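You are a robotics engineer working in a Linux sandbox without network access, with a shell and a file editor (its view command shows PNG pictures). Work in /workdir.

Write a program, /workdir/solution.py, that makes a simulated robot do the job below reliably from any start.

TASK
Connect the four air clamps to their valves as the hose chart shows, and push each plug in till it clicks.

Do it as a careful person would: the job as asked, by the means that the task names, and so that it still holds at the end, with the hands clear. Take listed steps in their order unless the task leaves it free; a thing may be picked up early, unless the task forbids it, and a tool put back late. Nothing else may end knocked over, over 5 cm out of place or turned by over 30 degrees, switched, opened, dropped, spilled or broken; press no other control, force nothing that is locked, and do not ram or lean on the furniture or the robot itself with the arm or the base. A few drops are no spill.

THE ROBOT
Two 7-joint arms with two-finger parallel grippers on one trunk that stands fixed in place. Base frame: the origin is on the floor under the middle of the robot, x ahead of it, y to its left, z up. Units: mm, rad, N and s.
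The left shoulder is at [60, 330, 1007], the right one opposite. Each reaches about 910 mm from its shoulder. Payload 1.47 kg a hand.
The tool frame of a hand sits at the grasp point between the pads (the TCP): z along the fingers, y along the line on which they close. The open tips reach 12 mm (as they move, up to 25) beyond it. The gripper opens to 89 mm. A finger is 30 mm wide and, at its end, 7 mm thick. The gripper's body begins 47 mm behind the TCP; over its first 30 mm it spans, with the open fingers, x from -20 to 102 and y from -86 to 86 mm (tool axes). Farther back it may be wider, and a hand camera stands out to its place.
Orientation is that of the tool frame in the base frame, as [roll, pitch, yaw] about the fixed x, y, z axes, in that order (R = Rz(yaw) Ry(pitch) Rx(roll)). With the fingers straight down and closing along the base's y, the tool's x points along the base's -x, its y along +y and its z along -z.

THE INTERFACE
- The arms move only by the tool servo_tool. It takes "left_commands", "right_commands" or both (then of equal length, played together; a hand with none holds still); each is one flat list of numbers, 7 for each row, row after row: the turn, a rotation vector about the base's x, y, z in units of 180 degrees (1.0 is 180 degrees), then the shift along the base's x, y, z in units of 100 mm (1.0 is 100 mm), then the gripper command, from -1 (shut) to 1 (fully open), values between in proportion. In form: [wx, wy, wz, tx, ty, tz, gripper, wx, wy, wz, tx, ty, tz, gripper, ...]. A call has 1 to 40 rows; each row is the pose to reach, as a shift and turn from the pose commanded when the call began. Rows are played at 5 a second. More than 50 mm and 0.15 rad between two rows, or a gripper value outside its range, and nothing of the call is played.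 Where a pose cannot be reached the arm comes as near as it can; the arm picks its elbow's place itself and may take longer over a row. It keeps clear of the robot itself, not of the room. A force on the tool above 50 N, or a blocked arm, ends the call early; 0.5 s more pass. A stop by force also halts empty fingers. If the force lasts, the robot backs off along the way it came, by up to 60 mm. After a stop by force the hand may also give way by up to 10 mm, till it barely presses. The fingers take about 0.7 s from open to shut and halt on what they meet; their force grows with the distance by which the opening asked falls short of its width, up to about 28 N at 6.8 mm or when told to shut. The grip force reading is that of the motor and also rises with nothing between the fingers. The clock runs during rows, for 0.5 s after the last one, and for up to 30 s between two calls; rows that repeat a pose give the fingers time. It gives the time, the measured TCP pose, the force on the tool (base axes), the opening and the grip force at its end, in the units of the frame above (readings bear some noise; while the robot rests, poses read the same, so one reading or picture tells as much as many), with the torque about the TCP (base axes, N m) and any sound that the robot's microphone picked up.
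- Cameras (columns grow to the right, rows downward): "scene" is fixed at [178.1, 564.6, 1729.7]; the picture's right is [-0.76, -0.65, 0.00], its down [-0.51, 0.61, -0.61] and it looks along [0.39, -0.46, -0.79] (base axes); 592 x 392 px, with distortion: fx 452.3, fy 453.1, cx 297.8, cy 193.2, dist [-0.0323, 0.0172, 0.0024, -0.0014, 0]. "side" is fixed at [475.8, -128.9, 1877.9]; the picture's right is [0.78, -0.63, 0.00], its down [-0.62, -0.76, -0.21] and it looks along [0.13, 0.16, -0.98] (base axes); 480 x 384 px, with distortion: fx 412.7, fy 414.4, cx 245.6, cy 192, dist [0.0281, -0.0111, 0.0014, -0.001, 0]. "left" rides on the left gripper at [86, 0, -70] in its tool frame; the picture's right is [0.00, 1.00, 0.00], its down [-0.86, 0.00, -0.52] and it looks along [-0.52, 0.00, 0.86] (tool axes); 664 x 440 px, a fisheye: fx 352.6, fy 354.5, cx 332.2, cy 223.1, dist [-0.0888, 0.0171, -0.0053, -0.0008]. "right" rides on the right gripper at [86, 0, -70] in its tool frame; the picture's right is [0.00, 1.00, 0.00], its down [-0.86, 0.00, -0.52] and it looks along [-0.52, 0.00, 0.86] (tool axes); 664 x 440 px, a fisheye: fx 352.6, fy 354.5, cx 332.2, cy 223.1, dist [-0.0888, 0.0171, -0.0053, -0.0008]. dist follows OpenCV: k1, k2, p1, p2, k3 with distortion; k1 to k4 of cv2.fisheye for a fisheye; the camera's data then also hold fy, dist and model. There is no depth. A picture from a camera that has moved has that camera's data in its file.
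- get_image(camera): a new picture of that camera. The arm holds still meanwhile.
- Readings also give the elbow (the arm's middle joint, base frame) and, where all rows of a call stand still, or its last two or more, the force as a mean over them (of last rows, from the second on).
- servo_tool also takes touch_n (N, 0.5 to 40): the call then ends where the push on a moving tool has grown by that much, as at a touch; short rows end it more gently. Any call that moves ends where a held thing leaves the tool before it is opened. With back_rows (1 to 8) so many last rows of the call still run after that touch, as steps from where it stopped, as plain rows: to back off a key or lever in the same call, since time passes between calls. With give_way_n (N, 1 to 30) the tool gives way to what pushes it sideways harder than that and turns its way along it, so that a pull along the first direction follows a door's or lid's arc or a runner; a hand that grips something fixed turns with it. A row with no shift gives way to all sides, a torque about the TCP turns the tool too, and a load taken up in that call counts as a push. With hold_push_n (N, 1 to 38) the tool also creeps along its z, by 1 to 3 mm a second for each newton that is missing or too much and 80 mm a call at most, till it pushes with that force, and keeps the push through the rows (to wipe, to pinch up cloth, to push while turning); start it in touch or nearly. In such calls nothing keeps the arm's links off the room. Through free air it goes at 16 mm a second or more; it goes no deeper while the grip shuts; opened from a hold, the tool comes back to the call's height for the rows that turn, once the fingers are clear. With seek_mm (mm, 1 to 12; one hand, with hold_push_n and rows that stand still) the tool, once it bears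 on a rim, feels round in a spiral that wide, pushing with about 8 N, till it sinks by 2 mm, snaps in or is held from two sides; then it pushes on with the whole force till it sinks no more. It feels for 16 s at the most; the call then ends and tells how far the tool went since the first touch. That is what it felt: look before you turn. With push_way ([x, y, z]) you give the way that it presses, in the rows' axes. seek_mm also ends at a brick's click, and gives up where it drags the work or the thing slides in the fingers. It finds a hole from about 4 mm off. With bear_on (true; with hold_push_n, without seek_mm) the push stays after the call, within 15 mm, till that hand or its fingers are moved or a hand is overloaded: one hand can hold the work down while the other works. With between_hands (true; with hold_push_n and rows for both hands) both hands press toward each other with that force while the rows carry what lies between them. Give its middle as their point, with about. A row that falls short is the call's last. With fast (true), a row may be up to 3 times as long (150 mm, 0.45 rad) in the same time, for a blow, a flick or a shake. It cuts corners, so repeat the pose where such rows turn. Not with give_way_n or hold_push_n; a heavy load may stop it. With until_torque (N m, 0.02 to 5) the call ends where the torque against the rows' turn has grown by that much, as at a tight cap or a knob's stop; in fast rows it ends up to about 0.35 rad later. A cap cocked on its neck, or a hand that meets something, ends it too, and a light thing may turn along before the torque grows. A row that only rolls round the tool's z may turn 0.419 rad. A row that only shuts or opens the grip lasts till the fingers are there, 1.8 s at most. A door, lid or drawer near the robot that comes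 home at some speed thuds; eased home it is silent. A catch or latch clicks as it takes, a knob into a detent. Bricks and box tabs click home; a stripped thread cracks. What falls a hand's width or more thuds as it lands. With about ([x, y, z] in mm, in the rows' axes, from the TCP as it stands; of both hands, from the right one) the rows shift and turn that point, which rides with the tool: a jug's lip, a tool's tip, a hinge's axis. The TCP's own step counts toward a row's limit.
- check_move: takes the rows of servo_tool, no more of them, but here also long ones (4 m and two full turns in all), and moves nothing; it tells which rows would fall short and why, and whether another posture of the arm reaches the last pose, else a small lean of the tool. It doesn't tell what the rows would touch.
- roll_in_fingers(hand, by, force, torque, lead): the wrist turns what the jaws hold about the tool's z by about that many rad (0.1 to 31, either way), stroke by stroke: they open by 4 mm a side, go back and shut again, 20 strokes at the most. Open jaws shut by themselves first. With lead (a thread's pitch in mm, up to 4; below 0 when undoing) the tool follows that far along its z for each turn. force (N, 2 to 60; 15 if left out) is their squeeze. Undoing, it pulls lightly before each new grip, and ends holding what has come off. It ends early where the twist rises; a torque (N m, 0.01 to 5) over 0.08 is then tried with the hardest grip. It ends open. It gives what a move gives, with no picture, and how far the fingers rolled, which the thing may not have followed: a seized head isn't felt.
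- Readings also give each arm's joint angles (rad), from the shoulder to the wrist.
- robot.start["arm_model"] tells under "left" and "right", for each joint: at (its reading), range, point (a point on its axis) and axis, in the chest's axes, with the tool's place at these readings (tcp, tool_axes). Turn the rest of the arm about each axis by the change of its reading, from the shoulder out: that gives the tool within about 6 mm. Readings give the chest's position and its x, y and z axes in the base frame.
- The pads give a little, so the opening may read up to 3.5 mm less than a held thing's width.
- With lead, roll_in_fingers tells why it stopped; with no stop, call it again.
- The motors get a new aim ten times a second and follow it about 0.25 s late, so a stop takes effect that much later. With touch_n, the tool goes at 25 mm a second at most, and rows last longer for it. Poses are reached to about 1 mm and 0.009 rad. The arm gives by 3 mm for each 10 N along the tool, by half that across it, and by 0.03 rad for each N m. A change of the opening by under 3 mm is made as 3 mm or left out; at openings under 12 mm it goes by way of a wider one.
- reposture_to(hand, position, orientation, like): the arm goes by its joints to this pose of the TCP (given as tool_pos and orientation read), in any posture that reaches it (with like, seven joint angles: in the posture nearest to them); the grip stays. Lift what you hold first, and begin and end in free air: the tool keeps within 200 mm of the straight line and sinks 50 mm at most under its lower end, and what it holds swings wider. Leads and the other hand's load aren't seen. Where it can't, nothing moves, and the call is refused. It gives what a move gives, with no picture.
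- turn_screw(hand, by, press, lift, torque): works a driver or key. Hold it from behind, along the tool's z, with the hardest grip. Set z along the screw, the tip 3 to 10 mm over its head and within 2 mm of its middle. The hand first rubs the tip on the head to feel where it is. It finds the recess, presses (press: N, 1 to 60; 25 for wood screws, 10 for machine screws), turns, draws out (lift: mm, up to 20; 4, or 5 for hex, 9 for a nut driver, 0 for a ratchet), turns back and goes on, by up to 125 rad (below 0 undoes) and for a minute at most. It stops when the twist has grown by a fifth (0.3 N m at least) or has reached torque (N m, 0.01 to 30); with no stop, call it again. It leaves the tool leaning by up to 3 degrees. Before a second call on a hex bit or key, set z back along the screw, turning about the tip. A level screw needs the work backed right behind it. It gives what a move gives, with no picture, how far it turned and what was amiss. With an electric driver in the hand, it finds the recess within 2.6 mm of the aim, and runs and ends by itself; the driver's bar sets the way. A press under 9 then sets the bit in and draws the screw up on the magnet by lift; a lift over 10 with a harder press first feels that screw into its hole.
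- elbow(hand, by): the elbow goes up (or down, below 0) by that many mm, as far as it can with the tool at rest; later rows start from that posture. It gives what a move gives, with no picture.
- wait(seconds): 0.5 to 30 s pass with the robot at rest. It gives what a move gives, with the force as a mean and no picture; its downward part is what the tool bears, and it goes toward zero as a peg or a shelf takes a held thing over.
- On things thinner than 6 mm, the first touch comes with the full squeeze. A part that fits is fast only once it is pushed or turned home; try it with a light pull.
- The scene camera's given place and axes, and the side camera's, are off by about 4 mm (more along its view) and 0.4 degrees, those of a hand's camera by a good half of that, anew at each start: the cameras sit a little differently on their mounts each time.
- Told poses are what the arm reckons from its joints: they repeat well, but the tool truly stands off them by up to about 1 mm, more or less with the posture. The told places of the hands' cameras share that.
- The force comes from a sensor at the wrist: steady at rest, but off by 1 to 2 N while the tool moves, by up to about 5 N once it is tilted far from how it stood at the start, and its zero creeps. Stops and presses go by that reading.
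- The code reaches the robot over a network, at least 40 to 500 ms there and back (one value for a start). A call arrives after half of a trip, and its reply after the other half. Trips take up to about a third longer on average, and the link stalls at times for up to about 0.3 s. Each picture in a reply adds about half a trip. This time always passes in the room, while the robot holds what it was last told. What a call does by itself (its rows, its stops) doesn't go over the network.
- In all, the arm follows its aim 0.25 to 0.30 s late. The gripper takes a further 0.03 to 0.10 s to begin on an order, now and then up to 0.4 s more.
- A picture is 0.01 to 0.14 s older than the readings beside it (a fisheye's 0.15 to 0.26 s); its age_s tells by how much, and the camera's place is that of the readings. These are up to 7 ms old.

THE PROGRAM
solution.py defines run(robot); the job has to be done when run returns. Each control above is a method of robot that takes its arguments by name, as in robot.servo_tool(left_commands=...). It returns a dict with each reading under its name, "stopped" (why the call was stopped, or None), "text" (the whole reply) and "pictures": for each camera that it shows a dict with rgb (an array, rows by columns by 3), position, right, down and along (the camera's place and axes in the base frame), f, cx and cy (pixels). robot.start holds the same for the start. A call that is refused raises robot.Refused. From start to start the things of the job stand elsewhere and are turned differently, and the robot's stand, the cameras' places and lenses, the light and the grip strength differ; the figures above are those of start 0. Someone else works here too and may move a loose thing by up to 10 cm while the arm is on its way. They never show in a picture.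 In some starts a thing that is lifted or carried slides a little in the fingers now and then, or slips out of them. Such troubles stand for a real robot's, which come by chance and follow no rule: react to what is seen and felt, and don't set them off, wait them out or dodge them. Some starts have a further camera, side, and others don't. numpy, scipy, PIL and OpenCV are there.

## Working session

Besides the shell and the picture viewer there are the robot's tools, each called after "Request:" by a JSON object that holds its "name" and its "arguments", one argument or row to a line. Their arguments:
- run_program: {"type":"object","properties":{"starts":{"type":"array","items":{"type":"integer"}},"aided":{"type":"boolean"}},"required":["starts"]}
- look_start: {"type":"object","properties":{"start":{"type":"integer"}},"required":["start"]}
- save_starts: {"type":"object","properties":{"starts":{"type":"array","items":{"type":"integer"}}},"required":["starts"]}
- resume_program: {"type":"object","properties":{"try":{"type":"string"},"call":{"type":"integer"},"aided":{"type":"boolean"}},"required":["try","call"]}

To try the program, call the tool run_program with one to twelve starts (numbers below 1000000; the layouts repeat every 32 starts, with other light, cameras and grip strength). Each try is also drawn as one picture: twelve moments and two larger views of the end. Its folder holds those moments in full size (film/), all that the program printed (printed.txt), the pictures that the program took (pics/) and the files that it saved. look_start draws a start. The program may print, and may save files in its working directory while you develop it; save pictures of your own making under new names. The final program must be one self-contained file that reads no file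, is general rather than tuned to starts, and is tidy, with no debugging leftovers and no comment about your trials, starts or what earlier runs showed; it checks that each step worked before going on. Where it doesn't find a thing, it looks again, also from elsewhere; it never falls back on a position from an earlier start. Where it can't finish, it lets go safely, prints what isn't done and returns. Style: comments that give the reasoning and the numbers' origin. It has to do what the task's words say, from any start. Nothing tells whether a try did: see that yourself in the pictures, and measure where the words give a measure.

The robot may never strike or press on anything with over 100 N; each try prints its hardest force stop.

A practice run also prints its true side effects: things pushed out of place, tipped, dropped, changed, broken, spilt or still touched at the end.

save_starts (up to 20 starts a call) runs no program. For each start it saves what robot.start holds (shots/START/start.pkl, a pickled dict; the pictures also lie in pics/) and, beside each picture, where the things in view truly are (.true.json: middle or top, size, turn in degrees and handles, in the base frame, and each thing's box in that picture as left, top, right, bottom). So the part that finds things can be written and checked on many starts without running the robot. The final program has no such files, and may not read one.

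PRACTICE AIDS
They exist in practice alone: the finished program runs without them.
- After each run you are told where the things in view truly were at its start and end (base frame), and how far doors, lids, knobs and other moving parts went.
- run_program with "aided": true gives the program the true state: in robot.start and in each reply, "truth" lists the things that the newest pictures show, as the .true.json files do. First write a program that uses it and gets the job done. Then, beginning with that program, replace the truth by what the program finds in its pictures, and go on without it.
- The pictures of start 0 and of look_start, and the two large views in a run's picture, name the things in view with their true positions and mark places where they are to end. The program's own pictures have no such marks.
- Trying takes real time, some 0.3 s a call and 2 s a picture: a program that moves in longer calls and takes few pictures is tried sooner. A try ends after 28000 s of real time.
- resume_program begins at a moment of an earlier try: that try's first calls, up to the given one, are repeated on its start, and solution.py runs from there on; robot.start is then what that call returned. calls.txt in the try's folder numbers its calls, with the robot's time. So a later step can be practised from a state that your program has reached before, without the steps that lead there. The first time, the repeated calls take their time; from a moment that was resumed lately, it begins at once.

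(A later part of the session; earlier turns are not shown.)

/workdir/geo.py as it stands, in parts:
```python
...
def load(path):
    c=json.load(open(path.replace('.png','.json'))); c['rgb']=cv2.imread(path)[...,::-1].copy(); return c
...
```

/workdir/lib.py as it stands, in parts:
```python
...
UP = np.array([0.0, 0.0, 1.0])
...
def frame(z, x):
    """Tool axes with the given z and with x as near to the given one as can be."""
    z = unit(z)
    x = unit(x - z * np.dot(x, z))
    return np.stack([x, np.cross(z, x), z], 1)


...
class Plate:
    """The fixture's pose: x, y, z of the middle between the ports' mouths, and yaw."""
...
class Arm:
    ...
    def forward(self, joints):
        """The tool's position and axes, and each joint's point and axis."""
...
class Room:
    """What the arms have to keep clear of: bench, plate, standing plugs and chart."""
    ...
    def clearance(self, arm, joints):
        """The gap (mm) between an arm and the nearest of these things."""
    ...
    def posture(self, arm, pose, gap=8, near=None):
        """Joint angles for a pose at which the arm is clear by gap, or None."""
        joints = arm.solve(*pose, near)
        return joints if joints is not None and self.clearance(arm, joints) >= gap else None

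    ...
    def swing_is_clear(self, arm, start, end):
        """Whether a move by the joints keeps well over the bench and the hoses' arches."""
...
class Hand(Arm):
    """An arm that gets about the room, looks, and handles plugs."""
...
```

```bash
cd /workdir; cat lg.py sp.py mkres.py ed.py; cat res.py | head -50; cat t20.py; ls runs | tail -15; nproc
```

```text
import sys,re
# compact log: one line per step
run=sys.argv[1]; t0=float(sys.argv[2]) if len(sys.argv)>2 else 0; t1=float(sys.argv[3]) if len(sys.argv)>3 else 1e9
out=[];cur=None
for l in open(f'runs/{run}/log.txt'):
    m=re.match(r' *([\d.]+) #(\d+) (.*)',l)
    if not m: out.append(l.rstrip()); continue
    t,c,r=float(m[1]),m[2],m[3].strip()
    if not t0<=t<=t1: continue
    if r.startswith('> begin') or r.startswith('> finish'):
        out.append('%4.0f #%s %s %s'%(t,c,r[2:3].upper(),r.split()[2])); continue
    if not out: out.append('')
    if r.startswith('< bring'):
        p=r.split(); s=' %s %s%s'%(p[4],p[5][2:].rstrip(')') if p[-1]=='False' else '','' if p[-1]=='True' else '-')
        if not out[-1].endswith(s): out[-1]+=s
    elif r.startswith('< free_end') and r.endswith('None'): out[-1]+=' fe=None'
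    elif r.startswith('< sight'):
        a,b=r.split()[-1].split('/'); b=float(b)
        if a=='?' or (b<-10 and abs(float(a))>2.5) or (b>-10 and not 4.5<b<7) : out[-1]+=' %s/%.0f'%(a,b)
    elif r.startswith('< inspect') and ')t' in r: out[-1]+=' '+r[r.index(')t')+1:]
    elif r.startswith('< press_home') and 'False' in r: out[-1]+=' NOTHOME'
    elif r.startswith('< seat') and 'None' in r: out[-1]+=' x'
    elif r.startswith('clutter'): p=r.split(); out[-1]+=(' c'+p[1])*(float(p[1])>.3)+(' u'+p[3])*(float(p[3])<200)
    elif r.startswith('errand'): out[-1]+=' >'+r.split()[1]+'/'+r.split()[5]
    elif r.startswith('truez'): out[-1]+=' z'+r[7:-1].replace('.0','') if not re.search('80[5-7]',r) else ''
    elif r.startswith('> turn_round'): out[-1]+=' TURN'
    elif r.startswith('< plugged'): v=[float(x) for x in r[r.index('[')+1:-1].split()]; out[-1]+=' CHK(%d,%.1f)'%(sum(x>0 for x in v),min(v,key=abs))
    elif r.startswith('> regrip'): out[-1]+=' rg'
    elif r.startswith('> tow'): out[-1]+=' TOW'
    elif r.startswith('> unplug'): out[-1]+=' UNPLUG'
    elif r.startswith('PRINT tr'): out[-1]+=' !'+r[24:62].replace('fingers shut to','shut').replace(', which is not','')
    elif r.startswith(('servo','repos','wait')):
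        for w in ('pop','thud','crack','force','blocked','left the'):
            if w in r and 'as was asked' not in r: out[-1]+=' [%s#%s]'%(w,c)
last=None
for o in out:
    if o[10:]!=last: print(o)
    last=o[10:]
# sp.py out cols run:c0:c1 ... : crops of the hand camera's pictures between calls
import sys,cv2,numpy as np
from rr import bycall
from mont import montage
ims=[]
for a in sys.argv[3:]:
    run,c0,c1=a.split(':')
    for c,f in bycall(run).items():
        if int(c0)<=c<=int(c1):
            im=cv2.imread(f)[150:350,232:432].copy(); cv2.putText(im,'%s#%d'%(run[9:],c),(3,14),0,.45,(0,0,255),1); ims.append(im)
montage(ims,int(sys.argv[2]),sys.argv[1]); print(len(ims))
# mkres.py RUN CALL NSTEPS : writes res.py, a tail that takes up a run's state at a call
import sys,re,pickle
from rr import *
run,call,n=sys.argv[1],int(sys.argv[2]),int(sys.argv[3])
cal={h:calib(run,h) for h in ('left','right')}
V=[View(load(f),cal['right'][1]) for f in files(run) if 'right' in f]; ch=find_chart(V[4],cal['right'][0])
filled=set(); last=None; P={'%s%d%s'%(p[0][0].upper(),p[1]+1,p[2][0]):p for p in PORTS}
for l in open(f'runs/{run}/log.txt'):
    m=re.match(r' *[\d.]+ #(\d+) (.*)',l)
    if not m or int(m[1])>call: continue
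    r=m[2]
    if r.startswith('errand'): last=P[r.split()[1]]
    if 'press_home' in r and r.endswith('True'): filled.add(last)
    if r.startswith('> unplug'): filled.discard(P[re.findall(r'[CV]\d[by]',r)[-1]] if re.findall(r'[CV]\d[by]',r) else last)
st=pickle.load(open('shots/%d/start.pkl'%(int(run.split('start')[1])%32),'rb'))
keep={k:st[k] for k in ('arm_model','chest axes','chest position')}
keep=json.loads(json.dumps(keep,default=lambda a:a.tolist()))
open('res.py','w').write(f'''

def _prep(j):
    for n, (pose, m) in {({h:(np.r_[p.centre,azimuth(p.axes[:,0])].tolist(),m.tolist()) for h,(p,m) in cal.items()})}.items():
        h = j.hands[n]; h.plate = j.room.plate = Plate(pose); h.mount = np.array(m); j.room.bench = h.plate.bench
        for c in COLOURS: j.spare[h, c] = []
    j.room.chart = Chart([0] * 5); j.room.chart.centre = np.array({ch.centre.tolist()}); j.room.chart.axes = np.array({ch.axes.tolist()})
    j.room.filled = {filled or 'set()'}; j.share_out([1, 3, 0, 2])
    j.busy = min(j.hands.values(), key=lambda h: -h.pos[0])
Job.prepare = _prep
_st = Job.step; _N = [0]
def _step(j):
    _N[0] += 1
    if _N[0] > {n}: raise KeyError('enough')
    _st(j)
Job.step = _step
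_r2 = _run
def _run(robot):
    robot.start = dict({keep}, **robot.start)
    try: _r2(robot)
    except KeyError as e:
        if e.args[0] != 'enough': raise
''')
print(len(filled))
def edit(path,*pairs):
    """(old,new) or (from,upto,new)"""
    s=open(path).read()
    for p in pairs:
        if len(p)==2:
            assert p[0] in s,(path,p[0]); s=s.replace(p[0],p[1])
        else:
            a=s.index(p[0]); b=s.index(p[1],a) if p[1] else len(s); s=s[:a]+p[2]+s[b:]
    open(path,'w').write(s)


def _prep(j):
    for n, (pose, m) in {'left': ([667.5879397184765, -70.88817839259039, 794.2770763904331, -0.003381547206601261], [-0.0030520737885325108, 0.002702014326295125, -0.0030512695956027495, 1.4763087135225879, 0.5687315229588353, 1.796164258581414]), 'right': ([668.3280371907588, -69.53563944097166, 794.4567642451667, 0.0022145360164275564], [-0.001969015002717405, -0.0003318161894824337, -0.0006034243422096033, -1.3219457448816225, 1.4272710587353301, 0.7955291219179982])}.items():
        h = j.hands[n]; h.plate = j.room.plate = Plate(pose); h.mount = np.array(m); j.room.bench = h.plate.bench
        for c in COLOURS: j.spare[h, c] = []
    j.room.chart = Chart([0] * 5); j.room.chart.centre = np.array([983.0061858679799, -119.0320468330506, 874.9523958421946]); j.room.chart.axes = np.array([[-0.02784804893701873, -0.5213996324923619, 0.8528580828058272], [-0.9996121678783233, 0.014525595974096125, -0.023759648381150602], [0.0, -0.8531889768969282, -0.5216019264741769]])
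    j.room.filled = {('clamp', 0, 'yellow')}; j.share_out([1, 3, 0, 2])
    j.busy = min(j.hands.values(), key=lambda h: -h.pos[0])
Job.prepare = _prep
_st = Job.step; _N = [0]
def _step(j):
    _N[0] += 1
    if _N[0] > 1: raise KeyError('enough')
    _st(j)
Job.step = _step
_r2 = _run
def _run(robot):
    robot.start = dict({'arm_model': {'left': {'at': [1.06308, -0.39619, -0.38345, 2.04029, -0.14626, 1.47079, -2.4206], 'range': [[-3.05433, 3.05433], [-2.02458, 2.05949], [-3.05433, 3.05433], [-0.05236, 3.15905], [-3.05433, 3.05433], [-1.65806, 3.10669], [-3.05433, 3.05433]], 'point': [[60.0, 330.0, 0.0], [60.0, 330.0, 0.0], [5.0, 428.8, 270.3], [44.0, 399.1, 289.1], [313.1, 177.5, 331.8], [313.1, 177.5, 331.8], [370.3, 127.3, 234.9]], 'axis': [[0.0, 0.0, -1.0], [0.8738, 0.4862, 0.0], [0.1876, -0.3372, -0.9225], [0.6426, 0.7525, -0.1444], [-0.7474, 0.6571, 0.0982], [0.6603, 0.751, 0.0007], [-0.0017, 0.0006, 1.0]], 'slides': [False, False, False, False, False, False, False], 'tcp': [370.6, 127.2, 85.1], 'tool_axes': [[-1.0, 0.0003, -0.0017], [0.0003, 1.0, -0.0006], [0.0017, -0.0006, -1.0]]}, 'right': {'at': [1.30376, -0.75154, -0.7025, 2.10626, -0.45902, 1.64602, -2.42932], 'range': [[-3.05433, 3.05433], [-2.02458, 2.05949], [-3.05433, 3.05433], [-0.05236, 3.15905], [-3.05433, 3.05433], [-1.65806, 3.10669], [-3.05433, 3.05433]], 'point': [[60.0, -330.0, 0.0], [60.0, -330.0, 0.0], [7.2, -523.0, 214.1], [47.7, -503.7, 241.4], [324.5, -309.7, 336.5], [324.5, -309.7, 336.5], [382.1, -260.1, 239.5]], 'axis': [[0.0, 0.0, 1.0], [-0.9646, 0.2638, 0.0], [-0.1801, -0.6586, 0.7307], [-0.6116, 0.6567, 0.4412], [0.7545, 0.652, 0.0753], [-0.6538, 0.7566, -0.0008], [0.0006, -0.0005, -1.0]], 'slides': [False, False, False, False, False, False, False], 'tcp': [382.2, -260.2, 89.8], 'tool_axes':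 [[-1.0, -0.0004, -0.0006], [-0.0004, 1.0, -0.0005], [0.0006, -0.0005, -1.0]]}}, 'chest axes': [[1.0, -0.0004, 0.0], [0.0004, 1.0, 0.0], [0.0, 0.0, 1.0]], 'chest position': [-0.2, -0.1, 1007.1]}, **robot.start)
    try: _r2(robot)
    except KeyError as e:
        if e.args[0] != 'enough': raise
from lib import *
import lib,pickle,time
class R: start=pickle.load(open('shots/1/start.pkl','rb'))
room=Room(); h=Hand(R,'left',room)
for py in (-120,-70,-20,30,80,120):
  h.plate=room.plate=Plate([668.5,py,794,0]); room.bench=741; pl=Planner(h,room)
  for a,b,filled in (('clamp','valve',[]),('valve','clamp',[p for p in PORTS if (p[0]=='clamp')==(p[1] in (0,3))])):
   for c in COLOURS:
    link=((a,0,c),(b,2 if b=='valve' else 1,c)); room.filled=set(filled)|{link[0]}; s=''
    for ang in (60,70,80,90,100,110):
        an=np.radians(ang); spot=pl.lying(h.plate.mouth(link[0])+190*heading(an),an+CURL)
        p=pl.grasp(spot,Errand(h,link[1],link[0]))
        s+=' %d:%s'%(ang,'%2.0f/%3.0f'%(np.degrees(p[0].slant),np.degrees(spot.angle+p[1])%360) if p else '  --  ')
    print('%4d'%py,a[0],c[0],s)
021_start1
022_start1
023_start1
024_start1
025_start12
025_start14
025_start3
025_start33
025_start38
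025_start43
025_start5
025_start51
025_start7
025_start9
026_start33
2
```

View /workdir/start0/pics/000_side.png

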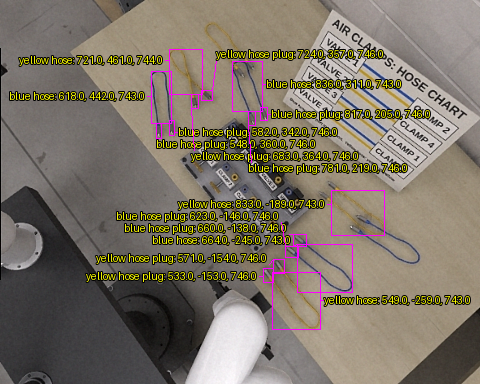

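```bash
cd /workdir; for r in 025_start5 025_start3 025_start7 025_start38 025_start9; do echo "== $r"; python3 lg.py $r; done; ls runs | tr '\n' ' '
```

```text
== 025_start5

  64 #49 B l >C1b/30 rg b(619,228,-98|0.82) 
 139 #107 F l >V3b/35 b(613,311,125|0.83) 
 212 #154 B l u140 >C1y/30 y(820,148,-60|0.60) 
 274 #200 F l >V3y/40 y(620,270,125|0.87) 
 347 #248 B r >C4b/30 rg b(681,-304,87|0.72) 
 420 #305 F r >V2b/40 b(645,-315,-119|0.88) 
 491 #352 B r >C4y/30 y(556,-246,81|0.70) 
 548 #393 F r >V2y/35 y(663,-342,-110|0.79) 
 621 #442 B r b(854,-325,85|0.92) V4b@-117- TOW
 647 #459 B r c0.35 >V4b/30 z b(787,-307,68|0.84) 
 712 #505 F r >C3b/84 z b(661,-279,-139|0.78) 
 778 #551 B r y(762,-249,103|0.69) V4y@-97- TOW
 811 #568 B r t1 >V4y/30 z y(671,-281,99|0.68) 
 873 #614 F r >C3y/84 z y(700,-351,-123|0.75) 
 943 #662 B l y(848,263,-89|0.87) V1y@92- TOW
 970 #679 B l >V1y/30 ?/13 rg z y(809,176,-33|0.58) 
1050 #738 F l >C2y/84 z y(722,298,117|0.68) 
1112 #781 B l >V1b/30 ?/-22 b(697,227,-68|0.70) 
1174 #827 F l >C2b/84 b(719,315,111|0.65)  CHK(16,0.1)
== 025_start3

  63 #49 B l >C1y/30 rg y(685,222,-84|0.87) 
 138 #106 F l >V3y/40 y(656,281,111|0.75) 
 210 #154 B l >C1b/30 rg b(590,262,-97|0.77) 
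 286 #212 F l >V3b/35 b(639,316,115|0.82) 
 361 #259 B r >C4b/35 rg b(703,-257,103|0.83) 
 439 #316 F r b(650,-299,-120|0.85) V2b- TOW
 472 #333 F r b(692,-309,-105|0.75) V2b- TOW
 506 #350 F r >V2b/40 b(658,-319,-116|0.81) 
 576 #396 B r >C4y/30 rg y(612,-299,69|0.79) 
 652 #454 F r >V2y/35 y(636,-337,-120|0.74) 
 723 #501 B r >V4b/30 ?/13 rg z b(757,-217,71|0.69) 
 803 #561 F r b(727,-217,-94|0.79) C3b- TOW [force#564] !right arm fell short of a pose (stoppe
 825 #575 F r b(728,-216,-97|0.84) C3b- TOW [force#579] !right arm fell short of a pose (stoppe
 843 #589 F r b(726,-217,-91|0.76) C3b- UNPLUG [pop#595] >V4b/30 z CHK(9,-0.6)
 922 #643 F r t8 >C3b/55 [force#671] -0.4/7 rg z b(695,-229,-103|0.88) 
1010 #705 B r >V4y/40 ?/-22 z y(739,-303,90|0.62) 
1075 #751 F r >C3y/84 z y(729,-304,-111|0.66)  !right arm was refused a posture (it fo !right arm was refused a posture (it fo !right arm was refused a posture (it fo !right arm was refused a posture (it fo !right arm was refused a posture (it fo !right arm was refused a posture (it fo !right arm was refused a posture (it fo !right arm was refused a posture (it fo
== 025_start7

  73 #51 B l t3 >C1y/35 y(706,157,-104|0.75) 
 135 #95 F l >V3y/84 -3.5/-23 0.1/-3 rg !shut 0.0 mm t
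 203 #142 F l y(771,-83,-117|0.81) V3y- UNPLUG [pop#148] >C1y/30 x rg 0.1/11 NOTHOME x x x x x x x x !plug did not go in
 398 #301 B l >C1b/30 rg b(564,140,-80|0.83)  CHK(1,0.5)
 488 #369 F l >V3b/84 x x x x -1.2/1 rg !shut 0.0 mm t
 602 #456 F l c0.37 u121 b(768,-91,-109|0.72) V3b- UNPLUG [pop#462] >C1b/30 CHK(1,0.4)
 678 #507 F l >V3b/84 x x 0.3/2 rg !shut 0.0 mm t
 778 #581 F l fe=None UNPLUG [pop#587] >C1b/30 CHK(1,0.5)
 854 #632 F l >V3b/84 0.1/1 rg !shut 0.0 mm t
 928 #683 F l fe=None UNPLUG [pop#689] >C1b/30 -1.2/7 rg z809 CHK(1,0.4)
1026 #751 F l c0.38 !shut 2.9 mm t
1055 #772 F l c0.36 !shut 3.6 mm t
== 025_start38

  68 #47 B r u128 >C4y/30 rg y(602,-245,111|0.72) 
 152 #103 F r >V2y/84 -2.7/-8 rg !shut 0.0 mm t
 231 #150 F r y(771,3,129|0.66) V2y- TOW
 270 #168 F r >V2y/30 y(647,-312,-35|0.77) 
 343 #212 B r u145 >C4b/30 rg z b(762,-185,79|0.64) 
 430 #270 F r >V2b/35 z b(646,-298,-113|0.79) 
 516 #319 B l >C1y/35 x x x x x y(697,255,-104|0.77) 
 641 #407 F l >V3y/35 rg -3.0/7 rg NOTHOME y(672,331,107|0.76) 
 814 #519 B l >C1b/30 rg b(608,322,-88|0.85) 
 899 #576 F l >V3b/30 -5.0/4 rg b(649,366,113|0.79) 
1010 #645 B l u132 b(853,179,-106|0.77) V1b@97- TOW
1045 #662 B l u150 t12 >V1b/40 [pop#698] z808 b(644,273,-124|0.82)  CHK(8,-0.7)
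1136 #720 F l UNPLUG [pop#725] >C1y/30 CHK(8,-0.1)
1221 #769 F l >V3y/30 -2.7/-25 x x x -5.0/7 rg !shut 3.1 mm t
1341 #851 F l fe=None UNPLUG [pop#857] >C1y/30 CHK(8,-0.3)
1428 #904 F l !plug is no longer there
== 025_start9

  61 #49 B l >C1y/30 rg y(671,271,-82|0.82) 
 137 #108 F l c0.49 y(694,322,85|0.83) V3y- TOW
 168 #125 F l >V3y/84 [pop#157] z y(685,288,128|0.69)  CHK(1,-0.4)
 253 #185 F l c0.63 y(741,77,110|0.49) V3y- UNPLUG [pop#190] >C1y/30 CHK(1,-0.6)
 323 #234 F l !shut 0.0 mm t
003_start0 004_start0 005_start0 006_start0 007_start0 008_start0 009_start0 010_start1 010_start10 010_start11 010_start13 010_start19 010_start2 010_start25 010_start29 010_start31 010_start4 010_start6 010_start8 011_start0 011_start1 011_start4 012_start4 013_start0 013_start1 013_start4 014_start0 014_start1 014_start2 014_start4 015_start0 015_start1 015_start2 015_start4 016_start0 016_start1 016_start2 016_start4 016_start6 016_start8 017_start0 017_start1 017_start10 017_start13 017_start2 017_start6 018_start1 018_start10 018_start11 018_start13 018_start19 018_start25 018_start6 018_start8 019_start1 020_start1 021_start1 022_start1 023_start1 024_start1 025_start12 025_start14 025_start3 025_start33 025_start38 025_start43 025_start5 025_start51 025_start7 025_start9 026_start33 
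```

```bash
cd /workdir; for r in 018_start1 018_start10 018_start11 018_start13 018_start19 018_start25 018_start6 018_start8; do echo "== $r"; python3 lg.py $r | cut -c1-120; done
```

```text
== 018_start1

  62 #49 B r t2 >C4b/35 b(767,-251,84|0.73) 
 121 #92 F r >V2b/35 b(571,-403,-153|0.90) 
 193 #138 B r >C4y/30 y(612,-332,101|0.75) 
 255 #183 F r >V2y/30 rg y(641,-387,-118|0.80) 
 348 #246 B l >C1y/30 y(664,183,-100|0.82) 
 410 #289 F l >V3y/30 y(694,270,74|0.60) 
 481 #335 B l t1 >C1b/30 rg b(734,164,-95|0.69) 
 558 #394 F l >V3b/30 b(714,304,76|0.65) 
 633 #443 B l y(875,185,-81|0.61) V1y@92- TOW
 658 #460 B l >V1y/30 z y(789,185,-68|0.55) 
 722 #506 F l y(773,155,97|0.72) C2y- TOW
 748 #523 F l >C2y/40 z y(736,265,83|0.55) 
 818 #567 B l >V1b/30 -5.5/4 rg b(572,168,-105|0.88) 
 899 #629 F l TURN ?/46 !shut 0.0 mm t
 944 #659 F l TURN ?/45 [left the#680] !shut 0.0 mm t
 991 #690 F l TURN ?/46 !shut 0.0 mm t
1038 #721 F l TURN ?/44 !shut 0.0 mm t
1084 #751 F l TURN ?/45 !shut 0.0 mm t
1136 #782 F l TURN ?/46 !shut 0.0 mm t
1184 #813 F l TURN ?/45 !shut 0.0 mm t
1230 #843 F l TURN ?/46 !shut 0.0 mm t
== 018_start10

  69 #47 B r >C4b/30 b(612,-192,90|0.79) 
 136 #91 F r t5 TURN -5.7/46 >V2b/35 [blocked#137] rg b(652,-251,-105|0.80) 
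 258 #173 B r >C4y/30 z y(682,-192,85|0.60) 
 326 #218 F r >V2y/30 z y(688,-356,-86|0.74) 
 409 #267 B l >C1y/45 y(826,155,-60|0.54) 
 478 #310 F l t0 >V3y/30 -2.7/-24 y(677,345,92|0.77) 
 555 #356 B l >C1b/30 -5.5/7 rg b(577,315,-70|0.89) 
 641 #414 F l c0.43 b(635,335,120|0.82) V3b- TOW
 677 #431 F l c0.67 b(611,399,93|0.95) V3b- TOW
 712 #448 F l >V3b/30 rg b(705,388,74|0.65) 
 810 #511 B l TURN -0.7/45 >V1y/30 rg z y(750,259,-108|0.67) 
 912 #580 F l >C2y/50 z y(735,376,96|0.63) 
 987 #624 B l c0.68 b(668,263,-97|0.68) V1b@97- TOW
1014 #641 B l >V1b/30 b(629,279,-62|0.91) 
1084 #687 F l >C2b/55 b(715,378,110|0.75) 
1164 #733 B r b(817,-152,91|0.72) V4b@-92- TOW
1193 #750 B r >V4b/30 z b(747,-197,79|0.63) 
1262 #794 F r TURN -3.0/46 >C3b/30 rg z b(766,-317,-86|0.62) 
1366 #861 B r >V4y/30 ?/12 rg y(571,-214,91|0.79) 
1458 #924 F r TURN ?/45 !shut 0.0 mm t
1508 #954 F r t1 TURN ?/45 !shut 8.0 mm t
1564 #985 F r TURN ?/46 >C3y/35 -3.0/-25 x [left the#1035] ?/15 rg y(735,-283,-119|0.77)  CHK(16,0.4)
== 018_start11

  68 #49 B r >C4y/50 z y(708,-349,103|0.66) 
 131 #95 F r fe=None UNPLUG [pop#100] >C4y/30 z CHK(1,-0.4)
 203 #145 F r >V2y/30 z y(569,-491,-105|0.69) 
 274 #192 B r >C4b/55 z b(806,-268,57|0.63) 
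 335 #235 F r c0.36 >V2b/30 x z b(584,-469,-120|0.65) 
 419 #291 B l >C1b/30 rg b(625,104,-112|0.89) 
 491 #347 F l TURN ?/46 !shut 0.0 mm t
 535 #377 F l t2 TURN ?/46 >V3b/35 -3.2/-25 x b(647,209,118|0.82) 
 627 #444 B l y(782,-4,-73|0.57) C1y@87- TOW !shut 0.0 mm o
 647 #460 B l >C1y/30 z y(730,118,-93|0.60) 
 707 #505 F l t18 TURN -9.9/45 >V3y/35 !left arm fell short of a pose (None)
 761 #540 F l y(664,85,95|0.52) V3y- TOW !shut 11.2 mm 
 784 #557 F l t21 TURN -1.4/48 >V3y/30 !left arm fell short of a pose (None)
 839 #592 F l fe=None UNPLUG [pop#597] >C1y/30 z !left arm was refused a posture (it fou
 897 #632 F l TURN ?/46 >V3y/35 !left arm fell short of a pose (None)
 953 #668 F l fe=None UNPLUG [pop#674] >C1y/30 z CHK(7,-0.3)
1025 #719 F l t3 TURN ?/46 !shut 0.0 mm t
1067 #749 F l TURN ?/44 >V3y/30 -4.2/-26 x rg z y(652,99,17|0.78) 
1178 #835 B l b(762,183,-108|0.83) V1b@92- TOW
1210 #852 B l >V1b/30 z808 b(700,174,-66|0.67) 
1272 #897 F l TURN ?/45 !shut 0.0 mm t
1322 #927 F l TURN ?/46 !shut 0.0 mm t
1374 #958 F l TURN ?/46 >C2b/30 -3.5/-26 x [force#1008] ?/15 rg b(733,236,104|0.89) 
1481 #1036 B l c0.89 u44 y(746,-98,-176|0.49) V1y@92- !ug is out of reach
1492 #1045 B l !ose was found
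1503 #1055 B l c0.56 u61 y(740,-94,-166|0.51) V1y@92- !ug is out of reach
1514 #1065 B l !ose was found
1535 #1084 B l c0.76 u57 y(740,-94,-175|0.68) V1y@92- !ug is out of reach
1547 #1094 B l !ose was found
== 018_start13

  75 #47 B r >C4b/30 b(649,-277,102|0.91) 
 150 #91 F r >V2b/30 rg b(693,-366,-80|0.89) 
 261 #153 B r >C4y/30 rg y(552,-276,64|0.87) 
 356 #211 F r t1 >V2y/30 y(657,-406,-93|0.70) 
 448 #260 B l >C1y/30 rg y(667,227,-92|0.82) 
 544 #318 F l >V3y/30 y(690,323,85|0.67) 
 631 #365 B l >C1b/30 rg b(581,203,-65|0.87) 
 727 #423 F l t4 >V3b/35 -4.5/-26 z808 b(678,369,107|0.62) 
 824 #475 B l y(837,268,-94|0.84) V1y@102- TOW
 868 #494 B l >V1y/35 z y(670,258,-113|0.71) 
 948 #540 F l TURN ?/45 !shut 0.0 mm t
1009 #570 F l TURN ?/46 !shut 7.7 mm t
1071 #601 F l TURN ?/46 !shut 8.0 mm t
1132 #632 F l TURN ?/46 !shut 0.0 mm t
1189 #662 F l TURN ?/45 !shut 8.4 mm t
1250 #693 F l TURN ?/45 !shut 0.0 mm t
1308 #724 F l TURN ?/46 !shut 0.0 mm t
1364 #754 F l TURN ?/45 !shut 0.0 mm t
== 018_start19

  62 #47 B r >C4y/30 rg y(578,-268,87|0.81) 
 140 #107 F r fe=None UNPLUG [pop#112] >C4y/30 rg CHK(1,-0.6)
 230 #172 F r t1 >V2y/30 rg y(611,-340,-122|0.64) 
 322 #235 B r b(775,-167,91|0.82) C4b@-92- TOW
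 348 #252 B r >C4b/30 b(607,-291,115|0.96) 
 412 #296 F r >V2b/35 rg b(690,-268,-24|0.89) 
 507 #363 B l y(780,151,-103|0.81) C1y@97- TOW
 533 #380 B l >C1y/30 y(763,212,-81|0.82) 
 595 #424 F l TURN -0.9/45 >V3y/30 y(626,280,124|0.75) 
 680 #480 B l >C1b/30 rg b(584,201,-87|0.86) 
 755 #536 F l >V3b/35 rg b(622,301,121|0.85) 
 843 #598 B l t3 >V1b/30 ?/-22 b(717,213,-93|0.86) 
 905 #644 F l TURN ?/46 !shut 0.0 mm t
1044 #736 F l TURN ?/45 !shut 0.0 mm t
1091 #766 F l TURN ?/46 !shut 0.0 mm t
1139 #797 F l TURN ?/45 !shut 7.1 mm t
1185 #828 F l TURN ?/45 !shut 0.0 mm t
1233 #858 F l t0 TURN ?/45 !shut 0.0 mm t
== 018_start25

  67 #47 B r >C4b/30 rg b(650,-243,80|0.84) 
 150 #103 F r >V2b/30 b(674,-367,-86|0.72) 
 231 #151 B r >C4y/30 y(556,-267,67|0.81) 
 297 #194 F r >V2y/35 y(641,-341,-117|0.73) 
 379 #242 B l >C1y/50 y(700,222,-114|0.81) 
 449 #287 F l TURN -2.5/45 >V3y/30 y(670,275,109|0.68) 
 543 #344 B l >C1b/30 rg b(589,239,-77|0.81) 
 624 #400 F l >V3b/35 b(639,315,117|0.76) 
 703 #447 B l y(825,247,-100|0.79) V1y@102- TOW
 739 #464 B l >V1y/30 ?/12 rg z y(844,235,-55|0.60) 
 824 #523 F l TURN ?/46 !shut 0.0 mm t
 928 #584 F l TURN ?/45 !shut 0.0 mm t
1029 #645 F l TURN ?/46 !shut 0.0 mm t
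1082 #676 F l TURN ?/45 >C2y/35 [thud#699] [left the#699] !left arm fell short of a pose (stopped
1139 #708 F l >C2y/50 z y(672,220,71|0.69) 
1212 #752 B l b(779,255,-111|0.80) V1b@92- TOW
1246 #769 B l >V1b/30 rg b(703,256,-64|0.65) 
1333 #828 F l TURN ?/45 >C2b/30 -5.7/-28 x [left the#873] ?/16 rg b(725,328,105|0.64) 
1446 #902 B r >V4y/35 ?/-22 z y(730,-283,93|0.76) 
1516 #948 F r t2 >C3y/40 z y(744,-398,-92|0.79) 
1591 #994 B r b(807,-304,76|0.75) V4b@-97- TOW
1619 #1011 B r >V4b/30 z b(770,-260,59|0.78) 
1689 #1057 F r >C3b/40 z b(725,-371,-97|0.86)  CHK(16,0.5)
== 018_start6

  70 #47 B r u145 >C4b/30 rg z b(761,-185,80|0.71) 
 158 #106 F r c0.61 b(717,-315,-90|0.64) V2b- TOW
 195 #123 F r c0.51 b(645,-309,-79|0.46) V2b- TOW !right arm fell short of a pose (None)
== 018_start8

  68 #47 B r >C4b/30 b(625,-203,91|0.92) 
 138 #90 F r TURN -0.7/46 >V2b/30 b(653,-263,-116|0.85) 
 238 #148 B r >C4y/30 rg y(525,-241,58|0.82) 
 327 #205 F r >V2y/30 y(679,-354,-101|0.87) 
 414 #251 B l >C1y/30 rg y(668,301,-101|0.86) 
 500 #306 F l >V3y/35 y(662,325,109|0.71) 
 588 #354 B l >C1b/30 rg b(577,273,-97|0.77) 
 675 #410 F l >V3b/30 b(630,355,120|0.87) 
 763 #459 B l b(800,200,-101|0.84) V1b@107- TOW
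 792 #476 B l TURN 2.8/46 !shut 0.0 mm t
```

```bash
cd /workdir; python3 t20.py; cat t18.py; cat rr.py
```

```text
-120 c b  60:84/185 70:84/185 80:84/185 90:84/185 100:84/185 110:40/200
-120 c y  60:84/185 70:84/185 80:84/185 90:84/185 100:84/185 110:84/185
-120 v b  60:  --   70:  --   80:  --   90:84/185 100:84/185 110:84/185
-120 v y  60:  --   70:  --   80:  --   90:84/185 100:84/185 110:84/185
 -70 c b  60:84/185 70:84/185 80:84/185 90:40/185 100:40/200 110:35/200
 -70 c y  60:84/185 70:84/185 80:84/185 90:84/185 100:40/200 110:40/200
 -70 v b  60:  --   70:  --   80:84/185 90:84/185 100:84/185 110:84/185
 -70 v y  60:  --   70:  --   80:84/185 90:84/185 100:84/185 110:84/185
 -20 c b  60:84/185 70:40/185 80:40/185 90:35/185 100:35/200 110:30/200
 -20 c y  60:84/185 70:84/185 80:84/185 90:40/185 100:35/200 110:35/200
 -20 v b  60:  --   70:  --   80:84/185 90:84/185 100:84/185 110:55/200
 -20 v y  60:  --   70:  --   80:84/185 90:84/185 100:84/185 110:84/185
  30 c b  60:35/185 70:35/185 80:35/185 90:30/185 100:30/200 110:30/200
  30 c y  60:40/185 70:40/185 80:40/185 90:35/185 100:35/200 110:30/200
  30 v b  60:  --   70:  --   80:84/200 90:84/200 100:84/200 110:55/200
  30 v y  60:  --   70:  --   80:84/185 90:84/185 100:84/185 110:55/200
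  80 c b  60:30/185 70:30/185 80:30/185 90:30/185 100:30/200 110:30/200
  80 c y  60:35/185 70:30/185 80:30/185 90:30/185 100:30/200 110:30/200
  80 v b  60:  --   70:  --   80:84/200 90:84/200 100:84/200 110:55/200
  80 v y  60:  --   70:  --   80:84/200 90:84/200 100:84/200 110:55/200
 120 c b  60:30/185 70:30/185 80:30/185 90:30/185 100:30/200 110:30/200
 120 c y  60:35/185 70:30/185 80:30/185 90:30/185 100:30/200 110:30/200
 120 v b  60:  --   70:  --   80:84/200 90:84/200 100:84/200 110:55/200
 120 v y  60:  --   70:  --   80:84/200 90:84/200 100:84/200 110:55/200
import re,glob,sys,numpy as np
from lib import *
import json
P={'%s%d%s'%(p[0][0].upper(),p[1]+1,p[2][0]):p for p in PORTS}
from rr import calib
pl=r'([by])\((-?\d+),(-?\d+),(-?\d+)\|'
rows=[]
for run in sorted(sum([glob.glob('runs/%s_*'%a) for a in sys.argv[1:]],[])):
    name=run[5:]
    try: plate=calib(name,'left')[0]
    except Exception as e: print(name,e); continue
    groups=[];pend=None;front=None
    for l in open(run+'/log.txt'):
        r=l.split(None,2)[2] if len(l.split(None,2))>2 else ''
        if r.startswith('> begin'): groups=[];pend=None
        if r.startswith('< hoses'):
            for g in re.findall(r'\(((?:[by]\([^)]*\) ?)+)\)',r): groups.append([tuple(map(float,m[1:])) for m in re.findall(pl,g)])
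        if r.startswith('errand'): port=r.split()[1]; front=float(r.split()[3])
        if r.startswith('< bring') and r.strip().endswith('True') and '@' in r:
            p=tuple(map(float,re.search(pl,r).groups()[1:])); out=float(re.search(r'@(-?\d+)',r)[1])
            g=[g for g in groups if p in g and len(g)==2]
            side=None
            if g:
                o=[q for q in g[0] if q!=p][0]; side=np.sign((np.array(o[:2])-p[:2])@heading(np.radians(p[2]+90))[:2])
            pend=(re.search(r'E([CV].[by])',r)[1],out,side,front or 180)
        if r.startswith('< free_end') and pend:
            m=re.search(pl,r)
            if m:
                q=np.array(list(map(float,m.groups()[1:]))); port,out,side,front=pend; s=np.sign(out); d=q[:2]-plate.mouth(P[port])[:2]
                rows.append((0 if side is None else side*s,port,name[2:3]+name[9:],s*out,s*(front-180),np.hypot(*d),s*np.degrees(azimuth(d))-s*out,s*np.degrees(wrap(np.radians(q[2]-out))),plate.centre[1]*s))
            pend=None
for r in sorted(rows,key=lambda r:(r[0],r[1][0],r[3])): print('%2d %s %s out%3.0f f%3.0f r%3.0f da%3.0f curl%3.0f y%.0f'%r)
# offline helpers for runs
import glob,json,re,numpy as np,cv2
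from geo import load
import lib
from lib import *
np.set_printoptions(precision=2,suppress=True,linewidth=170)
def files(run): return [f for f in sorted(glob.glob(f'runs/{run}/pics/*.png'),key=lambda f:int(f.split('/')[-1].split('_')[0])) if '/000_' not in f]
def bycall(run):
    c=[int(l.split()[0]) for l in open(f'runs/{run}/calls.txt') if 'get_image' in l]
    return dict(zip(c,files(run)))
def calib(run,h):
    V=[View(load(f)) for f in files(run) if h in f][:4]
    pl,m,n=fit_plate(V,search_plate(V[0])); return pl,m
_cal={}
def survey(run,call):
    B=bycall(run); cs=sorted(B); f=B[call]; f0=B[cs[cs.index(call)-1]]; h='left' if 'left' in f else 'right'
    if (run,h) not in _cal: _cal[run,h]=calib(run,h)
    pl,m=_cal[run,h]; c=pl.centre; s=1 if h=='left' else -1
    return Map([View(load(x),m) for x in (f0,f)],pl,(c[0]-220,c[0]+300),sorted([c[1],c[1]+620*s]))
def draw(m,k=1.):
    im=np.uint8(np.clip(m.rgb*1.2,0,255))[...,::-1].copy(); im=cv2.resize(im,None,fx=k,fy=k,interpolation=cv2.INTER_CUBIC)[::-1,::-1].copy(); H,W=im.shape[:2]
    def px(p): g=((np.asarray(p)[:2]-m.grid.origin)/m.grid.step+.5)*k; return (int(round(W-g[1]-.5)),int(round(H-g[0]-.5)))
    return im,px
```

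```bash
cd /workdir; grep -h "refused" runs/025_start3/log.txt | head -2 | cut -c1-500; grep -B9 -m1 "refused" runs/025_start3/log.txt | cut -c1-170; echo; grep -B5 -A3 -m1 "refused" runs/025_start43/log.txt | cut -c1-400;  grep -B5 -A3 -m1 "refused" runs/018_start11/log.txt | cut -c1-400; grep -n "repost" runs/025_start43/calls.txt | sed -n 1,3p | cut -c1-300
```

```text
1123.8 #787 ! park the right arm was refused a posture (it found no way there; nothing moved)
1123.8 #787 PRINT trying again: the right arm was refused a posture (it found no way there; nothing moved)
1117.7 #780     servo 8 [602.9 -70.6 813.1] F [-5.3 -1.6 -1.4] w 11.1 q [ 1.9  1.7 -1.3  2.1 -0.1  0.1  2. ]   
1118.6 #781     servo 1 [602.8 -70.6 813. ] F [-3.7 -1.8 -0.3] w 11.1 q [ 1.9  1.7 -1.3  2.1 -0.1  0.1  2. ]   
1118.6 #781 < press_home  = True
1119.8 #782     servo 2 [604.6 -69.8 814.3] F [-0.2 -1.4 -0.1] w 22.5 q [ 1.9  1.7 -1.3  2.1 -0.1  0.1  2. ]   
1121.6 #783     servo 6 [556.9 -53.4 904. ] F [-0.1 -1.4 -0.3] w 22.5 q [ 2.1  1.5 -1.4  2.3 -0.2  0.2  1.8]   
1122.7 #785 truez []
1122.7 #785 < bring r . y(729,-304,-111|0.66) (EC3y) = True
1122.7 #785 > park 
1123.8 #786     servo 1 [557.6 -53.2 934. ] F [-0.1 -1.1 -0.5] w 22.5 q [ 2.1  1.5 -1.5  2.3 -0.2  0.2  1.8]   
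1123.8 #787 ! park the right arm was refused a posture (it found no way there; nothing moved)

 280.4 #192 < press_home  = True
 282.1 #193     servo 2 [603.6  16.5 814.4] F [0.2 0.1 0.3] w 22.0 q [ 0.6  0.5 -0.1  1.9 -0.7  0.4 -1.8]   
 284.0 #194     servo 6 [551.7  14.  902.6] F [0.3 0.2 0. ] w 22.0 q [ 0.7  0.3 -0.   2.  -0.7  0.6 -1.9]   
 285.1 #196 truez [806.0]
 286.4 #197     servo 2 [552.1  14.2 951.9] F [0.1 0.3 0.4] w 88.7 q [ 0.6  0.2  0.   2.  -0.6  0.7 -2. ]   
 286.4 #198 PRINT trying again: the left arm was refused a posture (it found no way there; nothing moved)
 288.2 #199     servo 2 [552.3  13.9 952.1] F [0.  0.4 0.4] w 19.6 q [ 0.6  0.2  0.   2.  -0.6  0.7 -2. ]   
 290.1 #200     repos 0 [637.7 275.1 961.6] F [0.1 0.5 0.3] w 19.6 q [ 0.3  0.2 -0.3  1.9  0.3  0.8 -1.7]   
 291.0 #201     servo 1 [637.4 274.7 961.6] F [0.2 0.1 0.5] w 19.6 q [ 0.3  0.2 -0.3  1.9  0.3  0.8 -1.7]   
 880.8 #617 < press_home  = True
 882.5 #618     servo 2 [603.8 -19.8 816.2] F [-0.5  0.3  1. ] w 22.4 q [ 0.7  0.6 -0.1  1.8 -0.7  0.4 -1.8]   
 884.4 #619     servo 6 [551.8 -22.9 904.2] F [-0.8  0.3  0.6] w 22.4 q [ 0.7  0.3  0.   1.9 -0.7  0.6 -1.9]   
 885.5 #621 truez []
 886.8 #622     servo 2 [552.1 -23.3 953.4] F [-0.5  0.5  0.7] w 88.8 q [ 0.7  0.2  0.   1.9 -0.6  0.7 -1.9]   
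 886.8 #623 PRINT trying again: the left arm was refused a posture (it found no way there; nothing moved)
 888.6 #624     servo 2 [552.  -23.4 953.2] F [-0.6  0.5  0.8] w 20.4 q [ 0.7  0.2  0.   1.9 -0.6  0.7 -1.9]   
 890.5 #625     repos 0 [636.6 274.6 961.5] F [-1.   0.5  0.4] w 20.4 q [ 0.4  0.2 -0.4  1.9  0.3  0.8 -1.7]   
 891.3 #626     servo 1 [636.6 274.6 961.4] F [-0.6  0.6  0.5] w 20.4 q [ 0.4  0.2 -0.4  1.9  0.3  0.8 -1.7]   
1:1 2.1 s reposture_to
3:3 9.7 s reposture_to
7:7 14.2 s reposture_to
```

```bash
cd /workdir; cat > t23.py <<'E'
from lib import *
import pickle
np.set_printoptions(precision=1,suppress=True,linewidth=160)
class R: start=pickle.load(open('shots/3/start.pkl','rb'))
room=Room(); h=Hand(R,'right',room); h.plate=room.plate=Plate([668.5,-20,794,0]); room.bench=741
a=np.array([2.1,1.5,-1.5,2.3,-0.2,0.2,1.8])
park=room.posture(h,(np.array([380.0, -520.0, 1080.0]), frame(-UP, [0, 1, 0]))); print(park)
for b in (np.r_[a[0]+a[2]+.3,0,-.3,1.5,0,1.3,a[6]],park):
  print(room.swing_is_clear(h,a,b))
  for q in np.linspace(a,b,7):
    p,ax,pv,_=h.forward(q); print(p,ax[:,2],ax[:,0],'%.0f'%room.clearance(h,q))
E
python3 t23.py
```

```text
[ 0.1 -0.4 -0.5  2.1 -0.2  1.4 -1.9]
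False
[562.1 -67.6 960. ] [ 0.9 -0.4 -0.1] [ 0. -0.  1.] 162
[ 573.8 -101.4  864.1] [ 0.8 -0.5 -0.3] [ 0.3 -0.2  0.9] 74
[560.1 -92.7 810.7] [ 0.6 -0.6 -0.6] [ 0.4 -0.5  0.8] 30
[546.3 -53.4 819.7] [ 0.4 -0.5 -0.8] [ 0.4 -0.7  0.6] 46
[542.8 -12.  896.9] [ 0.3 -0.3 -0.9] [ 0.4 -0.8  0.3] 126
[ 538.6    2.2 1030.9] [ 0.2 -0.  -1. ] [ 0.4 -0.9  0.1] 257
[ 508.1  -23.7 1194.7] [ 0.3  0.2 -0.9] [ 0.4 -0.9 -0.1] 419
False
[562.1 -67.6 960. ] [ 0.9 -0.4 -0.1] [ 0. -0.  1.] 162
[ 581.9 -225.3  875.7] [ 0.6 -0.7 -0.4] [0.6 0.1 0.8] 70
[ 549.5 -322.   823.7] [ 0.2 -0.7 -0.6] [1.  0.1 0.2] 60
[ 514.8 -371.3  822.7] [-0.1 -0.6 -0.8] [ 0.9  0.3 -0.3] 74
[ 491.  -411.   875.4] [-0.2 -0.3 -0.9] [ 0.7  0.6 -0.4] 141
[ 455.9 -464.5  969.1] [-0.1 -0.1 -1. ] [ 0.4  0.9 -0.1] 237
[ 380.2 -520.  1080. ] [-0.  0. -1.] [0. 1. 0.] 351
```

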